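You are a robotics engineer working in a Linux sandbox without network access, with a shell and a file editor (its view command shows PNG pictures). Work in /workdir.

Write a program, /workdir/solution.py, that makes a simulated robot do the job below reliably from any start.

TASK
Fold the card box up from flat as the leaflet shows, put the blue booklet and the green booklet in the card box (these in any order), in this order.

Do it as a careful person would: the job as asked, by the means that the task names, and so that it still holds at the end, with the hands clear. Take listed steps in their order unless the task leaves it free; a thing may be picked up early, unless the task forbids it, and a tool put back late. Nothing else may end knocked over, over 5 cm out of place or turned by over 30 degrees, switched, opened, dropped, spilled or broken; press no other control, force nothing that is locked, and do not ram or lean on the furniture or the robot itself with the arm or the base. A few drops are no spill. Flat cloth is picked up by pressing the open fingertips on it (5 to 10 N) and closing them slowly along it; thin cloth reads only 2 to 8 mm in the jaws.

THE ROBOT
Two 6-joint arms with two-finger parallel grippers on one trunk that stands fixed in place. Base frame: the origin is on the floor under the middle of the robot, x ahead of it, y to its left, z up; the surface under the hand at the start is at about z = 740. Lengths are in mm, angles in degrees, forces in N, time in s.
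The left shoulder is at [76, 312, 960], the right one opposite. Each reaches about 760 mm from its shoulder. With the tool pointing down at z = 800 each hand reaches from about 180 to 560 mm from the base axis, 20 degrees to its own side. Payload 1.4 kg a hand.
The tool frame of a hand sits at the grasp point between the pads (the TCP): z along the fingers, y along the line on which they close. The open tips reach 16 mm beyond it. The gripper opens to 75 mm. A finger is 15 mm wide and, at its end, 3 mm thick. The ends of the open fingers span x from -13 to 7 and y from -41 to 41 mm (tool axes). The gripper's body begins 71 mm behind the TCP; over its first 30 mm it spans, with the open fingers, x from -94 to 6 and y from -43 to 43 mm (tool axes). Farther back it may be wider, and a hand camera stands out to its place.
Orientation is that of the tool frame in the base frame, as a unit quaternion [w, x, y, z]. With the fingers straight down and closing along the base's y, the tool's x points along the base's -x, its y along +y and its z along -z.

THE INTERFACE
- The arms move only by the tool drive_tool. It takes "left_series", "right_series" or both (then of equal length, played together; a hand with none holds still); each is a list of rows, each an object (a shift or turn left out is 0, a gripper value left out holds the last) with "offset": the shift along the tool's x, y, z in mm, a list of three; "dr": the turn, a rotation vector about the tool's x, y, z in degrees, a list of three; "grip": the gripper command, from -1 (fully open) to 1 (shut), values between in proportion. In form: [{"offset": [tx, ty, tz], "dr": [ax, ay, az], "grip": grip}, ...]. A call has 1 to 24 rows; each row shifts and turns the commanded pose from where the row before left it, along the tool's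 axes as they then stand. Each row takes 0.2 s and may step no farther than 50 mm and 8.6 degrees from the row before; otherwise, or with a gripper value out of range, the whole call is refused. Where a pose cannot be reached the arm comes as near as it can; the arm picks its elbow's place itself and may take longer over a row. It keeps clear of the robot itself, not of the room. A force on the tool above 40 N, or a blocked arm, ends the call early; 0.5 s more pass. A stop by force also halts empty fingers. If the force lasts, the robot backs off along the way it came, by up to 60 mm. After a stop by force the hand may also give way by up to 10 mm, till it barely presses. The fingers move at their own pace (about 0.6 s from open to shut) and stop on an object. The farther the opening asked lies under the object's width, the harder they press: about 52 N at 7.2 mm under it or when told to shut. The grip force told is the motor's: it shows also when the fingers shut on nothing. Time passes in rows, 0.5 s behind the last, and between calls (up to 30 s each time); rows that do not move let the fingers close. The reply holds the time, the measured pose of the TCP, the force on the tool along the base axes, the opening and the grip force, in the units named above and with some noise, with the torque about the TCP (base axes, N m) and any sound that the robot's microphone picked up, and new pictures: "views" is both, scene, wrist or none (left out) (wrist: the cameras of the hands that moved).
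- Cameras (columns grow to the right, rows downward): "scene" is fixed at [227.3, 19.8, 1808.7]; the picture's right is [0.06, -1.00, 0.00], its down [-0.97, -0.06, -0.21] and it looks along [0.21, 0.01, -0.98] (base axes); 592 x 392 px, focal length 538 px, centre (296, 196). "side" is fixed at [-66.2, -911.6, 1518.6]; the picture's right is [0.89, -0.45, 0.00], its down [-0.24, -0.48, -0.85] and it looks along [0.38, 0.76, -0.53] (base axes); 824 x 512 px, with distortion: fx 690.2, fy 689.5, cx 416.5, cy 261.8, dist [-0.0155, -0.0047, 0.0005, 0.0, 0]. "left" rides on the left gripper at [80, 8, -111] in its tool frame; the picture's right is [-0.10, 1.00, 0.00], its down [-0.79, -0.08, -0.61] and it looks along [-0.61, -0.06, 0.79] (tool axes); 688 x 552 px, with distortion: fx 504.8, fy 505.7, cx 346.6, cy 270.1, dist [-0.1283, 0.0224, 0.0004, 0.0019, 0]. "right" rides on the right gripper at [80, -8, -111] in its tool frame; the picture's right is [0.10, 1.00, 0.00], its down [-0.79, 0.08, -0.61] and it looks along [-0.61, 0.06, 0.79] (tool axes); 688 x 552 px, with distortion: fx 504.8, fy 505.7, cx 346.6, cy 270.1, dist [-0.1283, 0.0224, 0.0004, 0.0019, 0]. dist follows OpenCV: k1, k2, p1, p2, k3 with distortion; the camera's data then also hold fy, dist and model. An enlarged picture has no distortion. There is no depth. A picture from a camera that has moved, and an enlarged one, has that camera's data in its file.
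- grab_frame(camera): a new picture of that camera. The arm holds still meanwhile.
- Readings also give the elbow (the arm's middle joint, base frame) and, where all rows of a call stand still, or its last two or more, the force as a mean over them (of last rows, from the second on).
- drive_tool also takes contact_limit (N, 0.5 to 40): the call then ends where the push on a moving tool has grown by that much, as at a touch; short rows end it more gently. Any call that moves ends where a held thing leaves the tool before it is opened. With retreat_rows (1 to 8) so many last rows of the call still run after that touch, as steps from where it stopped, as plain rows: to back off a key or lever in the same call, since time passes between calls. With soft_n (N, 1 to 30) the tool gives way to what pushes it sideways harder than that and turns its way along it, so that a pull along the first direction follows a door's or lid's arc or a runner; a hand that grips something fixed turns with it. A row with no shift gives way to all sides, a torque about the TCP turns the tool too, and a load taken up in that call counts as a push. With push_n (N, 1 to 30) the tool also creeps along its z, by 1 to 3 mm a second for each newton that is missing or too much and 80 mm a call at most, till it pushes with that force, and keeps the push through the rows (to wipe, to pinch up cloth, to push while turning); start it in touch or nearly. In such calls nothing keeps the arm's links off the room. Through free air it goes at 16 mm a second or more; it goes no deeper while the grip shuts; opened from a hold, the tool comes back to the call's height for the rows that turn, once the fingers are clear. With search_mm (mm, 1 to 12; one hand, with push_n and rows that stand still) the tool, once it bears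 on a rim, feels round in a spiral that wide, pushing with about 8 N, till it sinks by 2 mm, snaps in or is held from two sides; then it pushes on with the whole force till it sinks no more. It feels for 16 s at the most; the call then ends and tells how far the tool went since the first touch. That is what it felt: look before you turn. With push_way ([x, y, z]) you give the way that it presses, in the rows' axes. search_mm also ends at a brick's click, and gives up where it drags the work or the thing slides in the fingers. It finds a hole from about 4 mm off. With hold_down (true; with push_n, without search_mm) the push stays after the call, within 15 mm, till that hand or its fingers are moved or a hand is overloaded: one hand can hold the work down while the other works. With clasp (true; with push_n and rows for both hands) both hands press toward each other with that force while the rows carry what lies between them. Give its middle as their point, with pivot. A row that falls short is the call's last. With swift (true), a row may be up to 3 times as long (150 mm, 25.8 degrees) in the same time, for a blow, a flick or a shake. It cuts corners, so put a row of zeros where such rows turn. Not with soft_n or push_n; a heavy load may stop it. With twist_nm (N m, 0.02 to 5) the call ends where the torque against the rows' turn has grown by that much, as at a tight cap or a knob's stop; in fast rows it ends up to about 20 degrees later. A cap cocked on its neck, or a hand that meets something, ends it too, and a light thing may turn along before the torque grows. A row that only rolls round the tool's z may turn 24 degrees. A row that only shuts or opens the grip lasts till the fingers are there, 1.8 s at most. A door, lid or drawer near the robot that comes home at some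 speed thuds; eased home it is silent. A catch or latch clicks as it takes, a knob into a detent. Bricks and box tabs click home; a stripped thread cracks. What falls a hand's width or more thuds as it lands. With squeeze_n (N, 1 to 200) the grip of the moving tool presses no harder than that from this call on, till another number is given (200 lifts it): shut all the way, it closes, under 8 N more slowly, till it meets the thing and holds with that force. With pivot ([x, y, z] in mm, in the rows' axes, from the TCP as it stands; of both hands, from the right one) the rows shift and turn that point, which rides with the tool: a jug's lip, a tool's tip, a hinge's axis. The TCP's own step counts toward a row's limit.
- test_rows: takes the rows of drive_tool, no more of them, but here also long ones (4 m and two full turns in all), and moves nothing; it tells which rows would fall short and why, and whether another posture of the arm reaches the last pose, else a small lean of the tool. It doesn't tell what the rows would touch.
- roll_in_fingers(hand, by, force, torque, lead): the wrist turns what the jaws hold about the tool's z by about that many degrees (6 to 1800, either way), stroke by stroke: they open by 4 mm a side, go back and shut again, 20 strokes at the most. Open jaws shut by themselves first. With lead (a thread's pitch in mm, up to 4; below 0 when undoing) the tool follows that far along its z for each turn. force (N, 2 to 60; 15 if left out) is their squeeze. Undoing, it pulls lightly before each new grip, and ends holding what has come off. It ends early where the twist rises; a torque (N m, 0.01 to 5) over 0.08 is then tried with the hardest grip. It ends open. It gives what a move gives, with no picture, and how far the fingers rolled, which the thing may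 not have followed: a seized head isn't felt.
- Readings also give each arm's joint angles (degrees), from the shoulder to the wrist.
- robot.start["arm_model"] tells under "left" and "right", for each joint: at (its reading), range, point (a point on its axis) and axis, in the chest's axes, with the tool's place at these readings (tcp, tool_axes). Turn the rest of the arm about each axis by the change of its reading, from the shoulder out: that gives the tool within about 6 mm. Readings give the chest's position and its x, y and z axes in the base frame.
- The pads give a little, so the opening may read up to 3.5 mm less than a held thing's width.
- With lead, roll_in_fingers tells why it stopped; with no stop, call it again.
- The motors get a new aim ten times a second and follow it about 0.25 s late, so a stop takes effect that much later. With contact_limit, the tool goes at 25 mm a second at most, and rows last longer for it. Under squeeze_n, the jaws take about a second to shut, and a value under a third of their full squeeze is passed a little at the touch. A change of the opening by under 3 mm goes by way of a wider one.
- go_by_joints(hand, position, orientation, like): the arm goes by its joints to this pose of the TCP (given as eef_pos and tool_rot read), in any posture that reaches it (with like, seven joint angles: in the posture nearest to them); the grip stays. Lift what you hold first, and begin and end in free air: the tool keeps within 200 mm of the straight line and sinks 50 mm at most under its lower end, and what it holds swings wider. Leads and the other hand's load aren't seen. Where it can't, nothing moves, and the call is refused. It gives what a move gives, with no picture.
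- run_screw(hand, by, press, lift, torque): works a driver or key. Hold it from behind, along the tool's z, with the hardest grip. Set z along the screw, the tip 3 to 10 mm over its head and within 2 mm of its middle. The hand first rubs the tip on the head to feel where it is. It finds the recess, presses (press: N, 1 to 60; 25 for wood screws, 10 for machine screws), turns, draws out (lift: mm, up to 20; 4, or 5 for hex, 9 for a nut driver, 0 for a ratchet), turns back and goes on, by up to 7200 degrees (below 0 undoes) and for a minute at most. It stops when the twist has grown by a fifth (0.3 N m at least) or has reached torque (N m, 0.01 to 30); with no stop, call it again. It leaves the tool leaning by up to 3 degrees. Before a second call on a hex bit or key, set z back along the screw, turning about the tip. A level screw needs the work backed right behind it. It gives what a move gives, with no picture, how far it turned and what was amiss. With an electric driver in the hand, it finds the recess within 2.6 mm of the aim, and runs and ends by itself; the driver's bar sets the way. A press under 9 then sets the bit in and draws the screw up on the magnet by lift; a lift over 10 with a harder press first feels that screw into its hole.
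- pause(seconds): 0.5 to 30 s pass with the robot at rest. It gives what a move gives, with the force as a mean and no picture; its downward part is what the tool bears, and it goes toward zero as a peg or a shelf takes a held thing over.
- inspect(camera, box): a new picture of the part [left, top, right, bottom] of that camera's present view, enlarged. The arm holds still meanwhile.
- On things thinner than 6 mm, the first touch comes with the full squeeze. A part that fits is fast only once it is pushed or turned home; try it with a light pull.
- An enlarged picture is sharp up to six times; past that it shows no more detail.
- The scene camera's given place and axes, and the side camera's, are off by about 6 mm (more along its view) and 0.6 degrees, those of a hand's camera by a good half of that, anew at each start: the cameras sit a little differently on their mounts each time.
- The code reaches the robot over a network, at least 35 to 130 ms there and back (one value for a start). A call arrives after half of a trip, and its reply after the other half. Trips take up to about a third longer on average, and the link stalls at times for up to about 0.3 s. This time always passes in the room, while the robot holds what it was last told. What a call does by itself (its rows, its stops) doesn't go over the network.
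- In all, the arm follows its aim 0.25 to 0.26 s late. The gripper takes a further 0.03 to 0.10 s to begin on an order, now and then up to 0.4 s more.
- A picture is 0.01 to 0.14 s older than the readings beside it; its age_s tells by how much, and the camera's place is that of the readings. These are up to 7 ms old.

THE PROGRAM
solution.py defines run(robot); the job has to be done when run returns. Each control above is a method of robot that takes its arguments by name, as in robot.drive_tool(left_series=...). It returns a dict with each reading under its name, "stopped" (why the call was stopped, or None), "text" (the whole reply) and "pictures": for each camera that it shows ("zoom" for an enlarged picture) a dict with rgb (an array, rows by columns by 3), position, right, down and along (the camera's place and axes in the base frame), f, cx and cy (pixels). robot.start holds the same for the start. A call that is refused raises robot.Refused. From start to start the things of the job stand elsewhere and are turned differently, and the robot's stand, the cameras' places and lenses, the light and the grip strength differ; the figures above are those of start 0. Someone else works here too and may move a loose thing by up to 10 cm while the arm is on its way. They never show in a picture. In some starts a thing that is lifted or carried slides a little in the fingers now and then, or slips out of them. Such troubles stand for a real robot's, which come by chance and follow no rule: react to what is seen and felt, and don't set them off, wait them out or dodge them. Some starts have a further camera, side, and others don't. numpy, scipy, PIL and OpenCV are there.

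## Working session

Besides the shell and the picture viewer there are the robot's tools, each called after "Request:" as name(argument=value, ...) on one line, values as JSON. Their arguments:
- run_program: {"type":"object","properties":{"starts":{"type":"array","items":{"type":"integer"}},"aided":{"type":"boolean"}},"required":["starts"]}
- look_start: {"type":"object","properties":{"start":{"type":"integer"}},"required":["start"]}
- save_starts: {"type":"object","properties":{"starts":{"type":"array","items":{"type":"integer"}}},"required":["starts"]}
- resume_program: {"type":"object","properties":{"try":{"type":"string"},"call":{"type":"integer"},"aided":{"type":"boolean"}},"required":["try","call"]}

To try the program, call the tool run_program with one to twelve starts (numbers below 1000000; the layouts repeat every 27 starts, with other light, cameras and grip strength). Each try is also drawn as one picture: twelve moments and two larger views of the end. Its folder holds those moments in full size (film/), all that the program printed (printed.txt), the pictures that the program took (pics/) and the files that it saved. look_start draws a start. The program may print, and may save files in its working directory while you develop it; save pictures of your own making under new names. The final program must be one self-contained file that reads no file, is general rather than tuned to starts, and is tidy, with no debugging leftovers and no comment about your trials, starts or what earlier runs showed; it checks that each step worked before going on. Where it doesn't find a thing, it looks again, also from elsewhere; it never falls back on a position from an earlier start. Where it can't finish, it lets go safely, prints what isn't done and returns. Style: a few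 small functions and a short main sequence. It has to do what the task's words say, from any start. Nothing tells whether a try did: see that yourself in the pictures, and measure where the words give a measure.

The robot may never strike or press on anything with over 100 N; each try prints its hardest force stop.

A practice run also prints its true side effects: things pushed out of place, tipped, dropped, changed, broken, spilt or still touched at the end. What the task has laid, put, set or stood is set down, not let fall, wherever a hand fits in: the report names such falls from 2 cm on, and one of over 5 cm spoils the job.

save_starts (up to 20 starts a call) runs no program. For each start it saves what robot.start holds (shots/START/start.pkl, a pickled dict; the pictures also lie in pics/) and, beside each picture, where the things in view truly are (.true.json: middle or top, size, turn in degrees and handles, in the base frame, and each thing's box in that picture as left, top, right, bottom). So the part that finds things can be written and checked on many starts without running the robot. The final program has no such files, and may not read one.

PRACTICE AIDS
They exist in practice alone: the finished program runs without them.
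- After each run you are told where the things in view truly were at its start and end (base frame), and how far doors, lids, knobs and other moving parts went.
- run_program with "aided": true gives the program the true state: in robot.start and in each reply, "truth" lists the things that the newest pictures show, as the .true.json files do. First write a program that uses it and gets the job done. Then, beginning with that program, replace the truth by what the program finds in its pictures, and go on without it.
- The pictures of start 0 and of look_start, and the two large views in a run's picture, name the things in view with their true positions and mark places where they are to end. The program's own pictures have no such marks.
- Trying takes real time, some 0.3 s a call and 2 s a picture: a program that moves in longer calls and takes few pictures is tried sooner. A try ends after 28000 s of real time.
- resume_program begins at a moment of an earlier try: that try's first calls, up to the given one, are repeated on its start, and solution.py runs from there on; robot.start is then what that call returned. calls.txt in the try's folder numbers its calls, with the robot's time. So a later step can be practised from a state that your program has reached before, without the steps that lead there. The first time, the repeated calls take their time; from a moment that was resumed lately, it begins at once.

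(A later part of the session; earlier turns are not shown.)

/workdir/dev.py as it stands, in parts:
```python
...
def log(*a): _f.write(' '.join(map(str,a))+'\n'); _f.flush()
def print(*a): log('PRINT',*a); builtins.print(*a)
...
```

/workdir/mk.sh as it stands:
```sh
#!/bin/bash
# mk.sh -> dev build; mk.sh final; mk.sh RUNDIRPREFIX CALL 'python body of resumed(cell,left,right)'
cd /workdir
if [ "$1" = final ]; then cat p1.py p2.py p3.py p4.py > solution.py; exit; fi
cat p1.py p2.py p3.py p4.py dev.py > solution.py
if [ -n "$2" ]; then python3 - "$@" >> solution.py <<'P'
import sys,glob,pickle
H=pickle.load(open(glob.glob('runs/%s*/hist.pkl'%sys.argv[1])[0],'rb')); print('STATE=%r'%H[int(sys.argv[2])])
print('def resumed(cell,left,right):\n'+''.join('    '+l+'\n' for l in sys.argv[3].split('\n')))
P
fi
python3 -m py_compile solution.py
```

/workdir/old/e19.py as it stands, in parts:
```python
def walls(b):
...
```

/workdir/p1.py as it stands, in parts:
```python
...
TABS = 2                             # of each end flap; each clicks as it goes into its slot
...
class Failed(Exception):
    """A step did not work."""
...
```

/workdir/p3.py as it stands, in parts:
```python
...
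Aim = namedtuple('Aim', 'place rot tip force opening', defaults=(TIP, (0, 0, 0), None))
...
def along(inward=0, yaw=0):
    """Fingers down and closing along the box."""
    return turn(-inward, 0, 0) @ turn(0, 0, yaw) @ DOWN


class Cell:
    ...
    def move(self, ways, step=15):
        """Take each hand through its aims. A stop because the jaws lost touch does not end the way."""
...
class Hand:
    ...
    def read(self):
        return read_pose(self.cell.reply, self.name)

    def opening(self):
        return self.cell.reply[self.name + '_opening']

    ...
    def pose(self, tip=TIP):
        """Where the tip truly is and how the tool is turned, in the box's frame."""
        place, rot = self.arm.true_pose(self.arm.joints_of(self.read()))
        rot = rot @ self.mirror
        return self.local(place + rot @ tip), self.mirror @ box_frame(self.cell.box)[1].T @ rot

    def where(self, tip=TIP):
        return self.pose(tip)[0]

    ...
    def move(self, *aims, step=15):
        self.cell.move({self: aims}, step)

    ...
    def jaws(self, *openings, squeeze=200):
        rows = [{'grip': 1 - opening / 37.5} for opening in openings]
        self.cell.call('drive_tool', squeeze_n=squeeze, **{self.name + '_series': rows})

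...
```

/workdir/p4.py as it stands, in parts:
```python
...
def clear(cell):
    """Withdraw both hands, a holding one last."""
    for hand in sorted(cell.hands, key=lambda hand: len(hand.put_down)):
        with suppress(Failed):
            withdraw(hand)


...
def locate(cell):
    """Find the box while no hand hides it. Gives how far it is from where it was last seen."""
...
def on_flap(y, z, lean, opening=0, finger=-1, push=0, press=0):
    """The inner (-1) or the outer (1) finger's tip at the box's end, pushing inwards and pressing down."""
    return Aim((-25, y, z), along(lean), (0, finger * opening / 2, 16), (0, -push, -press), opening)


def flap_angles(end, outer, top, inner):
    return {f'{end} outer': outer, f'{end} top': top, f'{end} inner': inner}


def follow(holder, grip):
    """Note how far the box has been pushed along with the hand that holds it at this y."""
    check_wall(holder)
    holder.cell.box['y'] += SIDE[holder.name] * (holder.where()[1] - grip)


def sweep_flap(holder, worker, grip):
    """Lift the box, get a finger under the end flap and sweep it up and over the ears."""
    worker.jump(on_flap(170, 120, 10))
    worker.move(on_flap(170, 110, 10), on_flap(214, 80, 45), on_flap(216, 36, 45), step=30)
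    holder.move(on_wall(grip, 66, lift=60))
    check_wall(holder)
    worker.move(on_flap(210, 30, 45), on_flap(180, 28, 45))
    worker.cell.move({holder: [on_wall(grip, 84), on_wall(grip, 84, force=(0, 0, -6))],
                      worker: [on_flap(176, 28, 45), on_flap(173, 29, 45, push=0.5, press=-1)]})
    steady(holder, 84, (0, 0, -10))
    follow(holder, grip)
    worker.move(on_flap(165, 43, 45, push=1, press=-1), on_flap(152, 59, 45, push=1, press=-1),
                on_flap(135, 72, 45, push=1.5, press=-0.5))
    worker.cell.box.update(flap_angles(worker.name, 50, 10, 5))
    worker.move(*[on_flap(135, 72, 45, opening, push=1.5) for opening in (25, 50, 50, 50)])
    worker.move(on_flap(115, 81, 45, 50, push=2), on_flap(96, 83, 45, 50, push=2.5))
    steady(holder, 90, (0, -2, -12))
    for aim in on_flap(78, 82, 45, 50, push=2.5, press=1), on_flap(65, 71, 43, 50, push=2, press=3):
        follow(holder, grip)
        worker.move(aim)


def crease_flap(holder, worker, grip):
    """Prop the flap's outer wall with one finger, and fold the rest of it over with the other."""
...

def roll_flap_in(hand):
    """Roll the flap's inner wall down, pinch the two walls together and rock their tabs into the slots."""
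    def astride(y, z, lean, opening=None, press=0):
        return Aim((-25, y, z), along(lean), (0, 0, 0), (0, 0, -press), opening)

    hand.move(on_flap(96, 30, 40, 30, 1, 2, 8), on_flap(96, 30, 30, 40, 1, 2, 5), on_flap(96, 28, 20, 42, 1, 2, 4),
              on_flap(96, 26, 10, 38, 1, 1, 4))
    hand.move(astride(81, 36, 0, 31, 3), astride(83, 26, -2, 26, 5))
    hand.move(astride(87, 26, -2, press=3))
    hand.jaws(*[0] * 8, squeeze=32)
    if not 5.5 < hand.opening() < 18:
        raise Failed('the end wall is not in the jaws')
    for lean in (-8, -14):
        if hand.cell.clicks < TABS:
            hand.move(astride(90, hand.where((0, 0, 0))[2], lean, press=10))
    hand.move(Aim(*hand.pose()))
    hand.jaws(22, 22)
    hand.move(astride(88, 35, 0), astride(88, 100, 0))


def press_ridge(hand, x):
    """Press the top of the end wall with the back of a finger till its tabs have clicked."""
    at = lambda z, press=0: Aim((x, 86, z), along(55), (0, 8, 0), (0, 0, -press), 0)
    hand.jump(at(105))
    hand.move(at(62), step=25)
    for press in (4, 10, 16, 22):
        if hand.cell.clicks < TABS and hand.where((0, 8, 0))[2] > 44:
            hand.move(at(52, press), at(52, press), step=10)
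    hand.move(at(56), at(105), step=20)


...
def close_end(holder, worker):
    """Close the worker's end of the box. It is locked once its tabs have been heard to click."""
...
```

Request:
resume_program(try="088_start8114", call=194, aided=true)

```text
start 8114: the program ran to its end; ended at 313 s after 2 calls; force stops 0; side effects: order box front is still touched; order box right side is still touched; order box right inner is still touched; picture: runs/091_start8114/film.png
truly, at the start (base frame, mm): card box middle [417.0, 10.0, 753.0], turned -91.0 degrees; blue booklet middle [483.0, 354.0, 762.0], turned 148.0 degrees; card box inside top [421.0, 10.0, 755.0], turned -91.0 degrees; green booklet middle [421.0, -287.0, 763.0], turned -85.0 degrees; card box left front ear middle [335.0, 128.0, 753.0], turned to 0.0 degrees (shut 90.0, open 0.0); card box left outer wall middle [419.0, 128.0, 753.0], turned to 0.0 degrees (shut 90.0, open 0.0); card box front wall middle [332.0, 12.0, 753.0], turned to -0.0 degrees (shut 90.0, open 0.0); card box left wall top middle [419.0, 155.0, 753.0], turned to 0.0 degrees (shut 90.0, open 0.0); card box left inner wall middle [420.0, 182.0, 753.0], turned to 0.0 degrees (shut 90.0, open 0.0); blue work board middle [407.0, 10.0, 746.0], turned -91.0 degrees; card box right front ear middle [331.0, -105.0, 753.0], turned to 0.0 degrees (shut 90.0, open 0.0); card box left back ear middle [503.0, 126.0, 753.0], turned to 0.0 degrees (shut 90.0, open 0.0); card box back wall middle [503.0, 9.0, 753.0], turned to -0.0 degrees (shut 90.0, open 0.0); card box right outer wall middle [416.0, -107.0, 753.0], turned to 0.0 degrees (shut 90.0, open 0.0); card box right wall top middle [415.0, -135.0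, 753.0], turned to 0.0 degrees (shut 90.0, open 0.0); card box right inner wall middle [415.0, -161.0, 753.0], turned to 0.0 degrees (shut 90.0, open 0.0)
truly, at the end (base frame, mm): card box middle [394.0, 8.0, 753.0], turned -89.0 degrees; blue booklet middle [483.0, 356.0, 762.0], turned 148.0 degrees; card box inside top [398.0, 8.0, 755.0], turned -89.0 degrees; green booklet middle [421.0, -287.0, 763.0], turned -85.0 degrees; card box right front ear middle [360.0, -82.0, 777.0], turned to 89.8 degrees (shut 90.0, open 0.0); card box right outer wall middle [395.0, -85.0, 778.0], turned to 90.4 degrees (shut 90.0, open 0.0); card box right inner wall middle [395.0, -79.0, 780.0], turned to 110.9 degrees (shut 90.0, open 0.0); card box right wall top middle [395.0, -81.0, 803.0], turned to 69.2 degrees (shut 90.0, open 0.0); card box front wall middle [332.0, 7.0, 778.0], turned to 89.2 degrees (shut 90.0, open 0.0); card box right back ear middle [430.0, -81.0, 777.0], turned to 89.8 degrees (shut 90.0, open 0.0); card box left front ear middle [358.0, 98.0, 777.0], turned to 89.5 degrees (shut 90.0, open 0.0); card box left inner wall middle [393.0, 95.0, 779.0], turned to 99.3 degrees (shut 90.0, open 0.0); card box left wall top middle [393.0, 98.0, 802.0], turned to 79.7 degrees (shut 90.0, open 0.0); card box left outer wall middle [393.0, 102.0, 778.0], turned to 89.5 degrees (shut 90.0, open 0.0); blue work board middle [407.0, 10.0, 746.0], turned -91.0 degrees; card box left back ear middle [428.0, 99.0, 777.0], turned to 89.5 degrees (shut 90.0, open 0.0)
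truly, parts that move: card box left front ear turns from 90 (shut) to 0 (open) degrees: 0 at the start, 0 to 157.4 on the way, 89.5 at the end; card box left outer wall turns from 90 (shut) to 0 (open) degrees: 0 at the start, 0 to 90.6 on the way, 89.5 at the end; card box front wall turns from 90 (shut) to 0 (open) degrees: -0 at the start, -0 to 93.7 on the way, 89.2 at the end; card box left wall top turns from 90 (shut) to 0 (open) degrees: 0 at the start, 0 to 99.1 on the way, 79.7 at the end; card box left inner wall turns from 90 (shut) to 0 (open) degrees: 0 at the start, 0 to 110.8 on the way, 99.3 at the end; card box right front ear turns from 90 (shut) to 0 (open) degrees: 0 at the start, 0 to 158.7 on the way, 89.8 at the end; card box left back ear turns from 90 (shut) to 0 (open) degrees: 0 at the start, -20.9 to 156.5 on the way, 89.5 at the end; card box back wall turns from 90 (shut) to 0 (open) degrees: -0 at the start, -0 to 145.9 on the way, 88.5 at the end
[] [373.1, -80.5, 771.8] [-0.001, -0.024, 1.0, 0.001] 8.8 [1.5, -0.5, 2.3] [330.8, 41.6, 794.3] [0.232, 0.68, 0.667, -0.198] 2.2 [-0.6, -0.3, 0.2] 32.7
```

Request:
resume_program(try="088_start8114", call=196, aided=true)

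```text
start 8114: the program ran to its end; ended at 315 s after 2 calls; force stops 0; side effects: order box is still touched; order box front is still touched; order box right side is still touched; order box right inner is still touched; picture: runs/092_start8114/film.png
truly, at the start (base frame, mm): card box middle [417.0, 10.0, 753.0], turned -91.0 degrees; blue booklet middle [483.0, 354.0, 762.0], turned 148.0 degrees; card box inside top [421.0, 10.0, 755.0], turned -91.0 degrees; green booklet middle [421.0, -287.0, 763.0], turned -85.0 degrees; card box left front ear middle [335.0, 128.0, 753.0], turned to 0.0 degrees (shut 90.0, open 0.0); card box left outer wall middle [419.0, 128.0, 753.0], turned to 0.0 degrees (shut 90.0, open 0.0); card box front wall middle [332.0, 12.0, 753.0], turned to -0.0 degrees (shut 90.0, open 0.0); card box left wall top middle [419.0, 155.0, 753.0], turned to 0.0 degrees (shut 90.0, open 0.0); card box left inner wall middle [420.0, 182.0, 753.0], turned to 0.0 degrees (shut 90.0, open 0.0); blue work board middle [407.0, 10.0, 746.0], turned -91.0 degrees; card box right front ear middle [331.0, -105.0, 753.0], turned to 0.0 degrees (shut 90.0, open 0.0); card box left back ear middle [503.0, 126.0, 753.0], turned to 0.0 degrees (shut 90.0, open 0.0); card box back wall middle [503.0, 9.0, 753.0], turned to -0.0 degrees (shut 90.0, open 0.0); card box right outer wall middle [416.0, -107.0, 753.0], turned to 0.0 degrees (shut 90.0, open 0.0); card box right wall top middle [415.0, -135.0, 753.0], turned to 0.0 degrees (shut 90.0, open 0.0); card box right inner wall middle [415.0, -161.0, 753.0], turned to 0.0 degrees (shut 90.0, open 0.0)
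truly, at the end (base frame, mm): card box middle [398.0, 13.0, 754.0], turned -88.0 degrees; blue booklet middle [483.0, 356.0, 762.0], turned 148.0 degrees; card box inside top [402.0, 13.0, 755.0], turned -88.0 degrees; green booklet middle [421.0, -287.0, 763.0], turned -85.0 degrees; card box right front ear middle [366.0, -79.0, 777.0], turned to 90.0 degrees (shut 90.0, open 0.0); card box right outer wall middle [401.0, -80.0, 778.0], turned to 90.6 degrees (shut 90.0, open 0.0); card box right inner wall middle [401.0, -74.0, 780.0], turned to 109.9 degrees (shut 90.0, open 0.0); card box right wall top middle [401.0, -77.0, 803.0], turned to 70.2 degrees (shut 90.0, open 0.0); card box front wall middle [336.0, 10.0, 778.0], turned to 89.1 degrees (shut 90.0, open 0.0); card box right back ear middle [436.0, -76.0, 777.0], turned to 90.0 degrees (shut 90.0, open 0.0); card box left inner wall middle [395.0, 99.0, 779.0], turned to 99.3 degrees (shut 90.0, open 0.0); card box left wall top middle [395.0, 103.0, 802.0], turned to 79.7 degrees (shut 90.0, open 0.0); card box left outer wall middle [395.0, 106.0, 778.0], turned to 89.5 degrees (shut 90.0, open 0.0); blue work board middle [407.0, 10.0, 746.0], turned -91.0 degrees; card box back wall middle [460.0, 15.0, 778.0], turned to 88.5 degrees (shut 90.0, open 0.0); leaflet middle [684.0, 52.0, 873.0], turned -88.0 degrees
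truly, parts that move: card box left front ear turns from 90 (shut) to 0 (open) degrees: 0 at the start, 0 to 0 on the way, 0 at the end; card box left outer wall turns from 90 (shut) to 0 (open) degrees: 0 at the start, 0 to 89.5 on the way, 89.5 at the end; card box front wall turns from 90 (shut) to 0 (open) degrees: -0 at the start, -0 to 89.2 on the way, 89.1 at the end; card box left wall top turns from 90 (shut) to 0 (open) degrees: 0 at the start, 0 to 79.7 on the way, 79.7 at the end; card box left inner wall turns from 90 (shut) to 0 (open) degrees: 0 at the start, 0 to 99.3 on the way, 99.3 at the end; card box right front ear turns from 90 (shut) to 0 (open) degrees: 0 at the start, 0 to 90 on the way, 90 at the end; card box left back ear turns from 90 (shut) to 0 (open) degrees: 0 at the start, 0 to 0 on the way, 0 at the end; card box back wall turns from 90 (shut) to 0 (open) degrees: -0 at the start, -0 to 88.5 on the way, 88.5 at the end
[] [378.3, -75.5, 770.3] [-0.015, -0.024, 0.998, -0.051] 11.7 [-0.1, -6.9, 10.7] [333.2, 43.7, 794.3] [0.233, 0.675, 0.672, -0.195] 2.2 [-0.2, 1.3, 1.5] 35.4
```

```bash
cd /workdir && ./mk.sh final; for f in runs/06[78]*/log.txt runs/074*/log.txt runs/089*/log.txt; do echo -n "${f:5:12} "; grep -E "roll_flap:(9|1[0-4]) |click|press_rid" $f | sed -E 's/box.*//; s/^ *NOTE [0-9]+ heard://; s/^[0-9]+ roll_flap:[0-9]+ //; s/ e \[[^]]*\]//; s/^[0-9]+ press_rid:[0-9]+ . \[[^]]*\] op[0-9.]*/P/' | tr -s ' ' | tr '\n' '|' | cut -c1-260; echo; done
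```

```text
067_start0/l l op8.7 lwt70 liw110 |l [-23 84 27] op9.8 lwt74 liw106 | click, click|l [-23 84 27] op12.6 lwt79 liw100 |r op8.7 rwt75 riw104 | click, click|r [-23 86 26] op9.5 rwt79 riw100 |

067_start3/l l op8.5 lwt70 liw109 |l [-25 86 26] op9.7 lwt74 liw105 | click, click|l [-24 86 25] op12.6 lwt80 liw100 |r op8.9 riw110 rwt69 |r [-21 85 29] op10.0 riw107 rwt73 | click, click|r [-18 82 28] op13.3 riw99 rwt80 |

067_start4/l l op8.9 lwt72 liw108 |l [-23 86 23] op9.7 lwt76 liw104 | click, click|l [-21 85 23] op13.2 lwt80 liw99 |r op8.5 rwt69 riw110 |r [-24 87 27] op9.8 rwt73 riw106 | click, click|r [-22 86 27] op13.2 rwt80 riw99 |

067_start8/l l op8.6 low90 lwt68 liw111 |l [-25 85 23] op10.2 lwt72 liw107 | click, click|l [-22 84 22] op13.0 lwt80 liw100 |r op9.0 row90 rwt67 riw112 |r [-20 85 19] op10.0 rwt70 riw110 |r [-18 84 19] op13.4 |P |P | click, click|P rwt80 riw98 |P |

068_start10/ l op8.7 lwt71 liw108 |l [-22 84 24] op9.8 lwt75 liw104 | click, click|l [-19 82 24] op12.3 lwt80 liw100 |r op9.0 row90 rwt70 riw109 |r [-22 85 19] op9.7 |r [-19 84 20] op13.0 |P |P rwt78 | click, click|P rwt81 riw98 |P |

068_start11/ l op8.7 lfe89 lwt69 liw110 |l [-25 88 27] op10.3 lwt74 liw106 | click, click|l [-24 88 27] op13.9 lwt81 liw99 |r op8.7 row90 rwt72 riw108 |r [-24 86 24] op9.5 rwt76 riw103 | click, click|r [-21 85 24] op12.8 rwt80 riw99 |

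068_start12/ l op8.7 low90 lwt69 liw110 |l [-24 88 25] op10.1 lwt73 liw106 | click, click|l [-22 88 25] op13.6 lwt80 liw100 |r op8.6 rwt70 riw109 |r [-23 87 28] op9.6 rwt74 riw105 | click, click|r [-20 85 28] op12.9 rwt80 riw99 |

068_start14/ l op8.6 bw84 lfe89 lwt70 liw109 |l [-24 85 25] op9.1 lwt75 liw105 | click, click|l [-20 83 25] op12.0 lwt81 liw99 |r op8.7 row90 rwt68 riw111 |r [-21 84 20] op9.6 rwt71 riw108 |r [-17 80 19] op12.4 rwt76 riw104 |P |P | click, click|P rwt81 riw97 |P |

068_start9/l l op8.8 lwt68 liw111 |l [-23 88 22] op9.7 lwt71 liw108 | click, click|l [-20 86 22] op13.5 lwt79 liw100 |r op8.8 rwt70 riw110 row90 |r [-24 86 20] op10.2 rwt72 riw107 | click, click|r [-21 86 19] op13.9 rwt79 riw100 |

074_start128 l op8.9 lwt70 liw109 lbe89 |l [-25 86 26] op9.9 lwt75 liw104 | click, click|l [-23 85 25] op13.1 lwt80 liw99 |r op9.0 row90 rwt69 riw110 |r [-23 85 25] op9.8 rwt73 riw107 | click, click|r [-21 84 25] op13.1 rwt80 riw99 |

074_start129 l op8.6 lfe89 lwt70 liw109 |l [-23 86 25] op9.6 lwt74 liw105 | click, click|l [-22 85 24] op12.9 lwt81 liw99 |r op8.6 rwt72 riw107 |r [-22 88 26] op9.9 rwt76 riw103 | click, click|r [-19 86 26] op13.0 rwt82 riw98 |

074_start130 l op8.8 lwt70 liw109 |l [-24 85 25] op9.7 lwt75 liw104 | click, click|l [-23 85 25] op12.9 lwt80 liw99 |r op8.7 row90 rwt69 riw110 |r [-21 87 25] op9.6 rwt74 riw106 | click, click|r [-19 86 24] op13.1 rwt81 riw99 |

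074_start131 l op8.6 lwt70 liw109 |l [-24 86 25] op9.5 lwt74 liw106 | click, click|l [-23 85 25] op12.8 lwt81 liw99 |r op8.6 rfe89 riw110 rwt69 |r [-24 85 27] op9.8 riw106 rwt73 | click, click|r [-21 83 27] op12.9 riw99 rwt81 |

074_start134 l op8.6 liw111 lwt69 lbe89 |l [-24 85 24] op9.6 liw107 lwt73 | click, click|l [-22 84 24] op12.8 liw100 lwt79 low90 |r op8.8 rwt70 riw109 |r [-25 87 28] op9.6 rwt75 riw104 | click, click|r [-22 85 28] op12.5 rwt80 riw100 |

089_start811 l op8.4 lwt69 liw110 |l [-24 85 27] op9.7 lwt74 liw106 | click, click|l [-22 84 26] op12.3 lwt80 liw100 |r op8.8 rwt74 riw105 | click, click|r [-25 88 28] op9.9 rwt79 riw101 |
```

```bash
cd /workdir
python3 - <<'E'
s=open('p4.py').read()
a=s.index('def roll_flap_in('); b=s.index('def press_ridge(')
s=s[:a]+'''def on_end(y, z, lean, opening=None, press=0):
    """The jaws astride the end wall, with their grasp point at this place."""
    return Aim((-25, y, z), along(lean), (0, 0, 0), (0, 0, -press), opening)


def roll_flap_in(hand):
    """Roll the flap's inner wall down, till the jaws stand astride both of its walls."""
    hand.move(on_flap(96, 30, 40, 30, 1, 2, 8), on_flap(96, 30, 30, 40, 1, 2, 5), on_flap(96, 28, 20, 42, 1, 2, 4),
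              on_flap(96, 26, 10, 38, 1, 1, 4))
    hand.move(on_end(81, 36, 0, 31, 3), on_end(83, 26, -2, 26, 5))
    hand.move(on_end(87, 26, -2, press=3))


def seat_tabs(holder, worker, grip):
    """Pinch the end's two walls together and rock their tabs into the slots; again higher up if they do not click."""
    cell = worker.cell
    for _ in range(3):
        worker.jaws(*[0] * 8, squeeze=32)
        if not 5.5 < worker.opening() < 18:
            raise Failed('the end wall is not in the jaws')
        for lean in (-8, -14):
            if cell.clicks < TABS:
                worker.move(on_end(90, worker.where((0, 0, 0))[2], lean, press=10))
        worker.move(Aim(*worker.pose()))
        worker.jaws(22, 22)
        follow(holder, grip)
        worker.move(on_end(88, 32, 0))
        if cell.clicks >= TABS:
            break
    worker.move(on_end(88, 100, 0))


'''+s[b:]
old='''    sweep_flap(holder, worker, grip)
    crease_flap(holder, worker, grip)
    roll_flap_in(worker)
'''
new='''    if cell.box.get(f'{end} outer', 0) < 80:
        sweep_flap(holder, worker, grip)
        crease_flap(holder, worker, grip)
        roll_flap_in(worker)
    else:  # it stands folded in, but is not locked
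        worker.move(on_end(86, 80, 0, 36), on_end(86, 32, 0), step=20)
    seat_tabs(holder, worker, grip)
'''
assert old in s
open('p4.py','w').write(s.replace(old,new))
E
grep -n "grab_frame" runs/088_start8114/calls.txt | awk -F: '$1>213{print $2}' | awk '{printf "%s ",$1}'; echo; grep -E "park|FIT" runs/089_start8114/log.txt | tail -9 | cut -c1-60
cat > re8.sh <<'E'
#!/bin/bash
# re8.sh : practice only - retry the right end of 088_start8114 from a parked moment, with the calibration of 089
./mk.sh 089_start8114 $1 "cell.box.update(flap_angles('right',50,10,5)); cell.clicks=0
for h in cell.hands: h.asked=h.read(); h.put_down=[]
locate(cell)
for k in range($2):
    try: close_end(left,right); log('RESULT ok'); break
    except Failed as e: print(e); clear(cell); locate(cell)
clear(cell)"
E
chmod +x re8.sh
```

```text
221 225 233 262 266 274 303 307 315 344 348 356 385 389 397 
169 FIT n [131]  [384.2 23.2 1.7] box[-0.3 2.4 0.6]
197 park:4 r [-134 502 187] e [0 2 -1] op49.6  box[-4.3 0.7 
201 park:4 l [-106 460 186] e [0 1 -2] op30.4  box[-2.3 -0.3
202 FIT n [351, 353]  [384.3 24 1.4] box[-2.4 -0.4 0.8]
223 park:4 l [-107 460 187] e [1 1 -1] op65.4  box[-2.4 -0.4
224 FIT n [347, 348]  [384.6 24 1.4] box[-2.7 -0.4 0.8]
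226 FIT n [349, 350]  [384.6 24 1.4] box[-2.7 -0.4 0.8]
247 park:4 r [-131 503 186] e [1 2 -2] op64.0  box[-1.7 -2.4
248 FIT n [368, 340]  [385.4 22 1.2] box[-2.5 -0.4 0]
```

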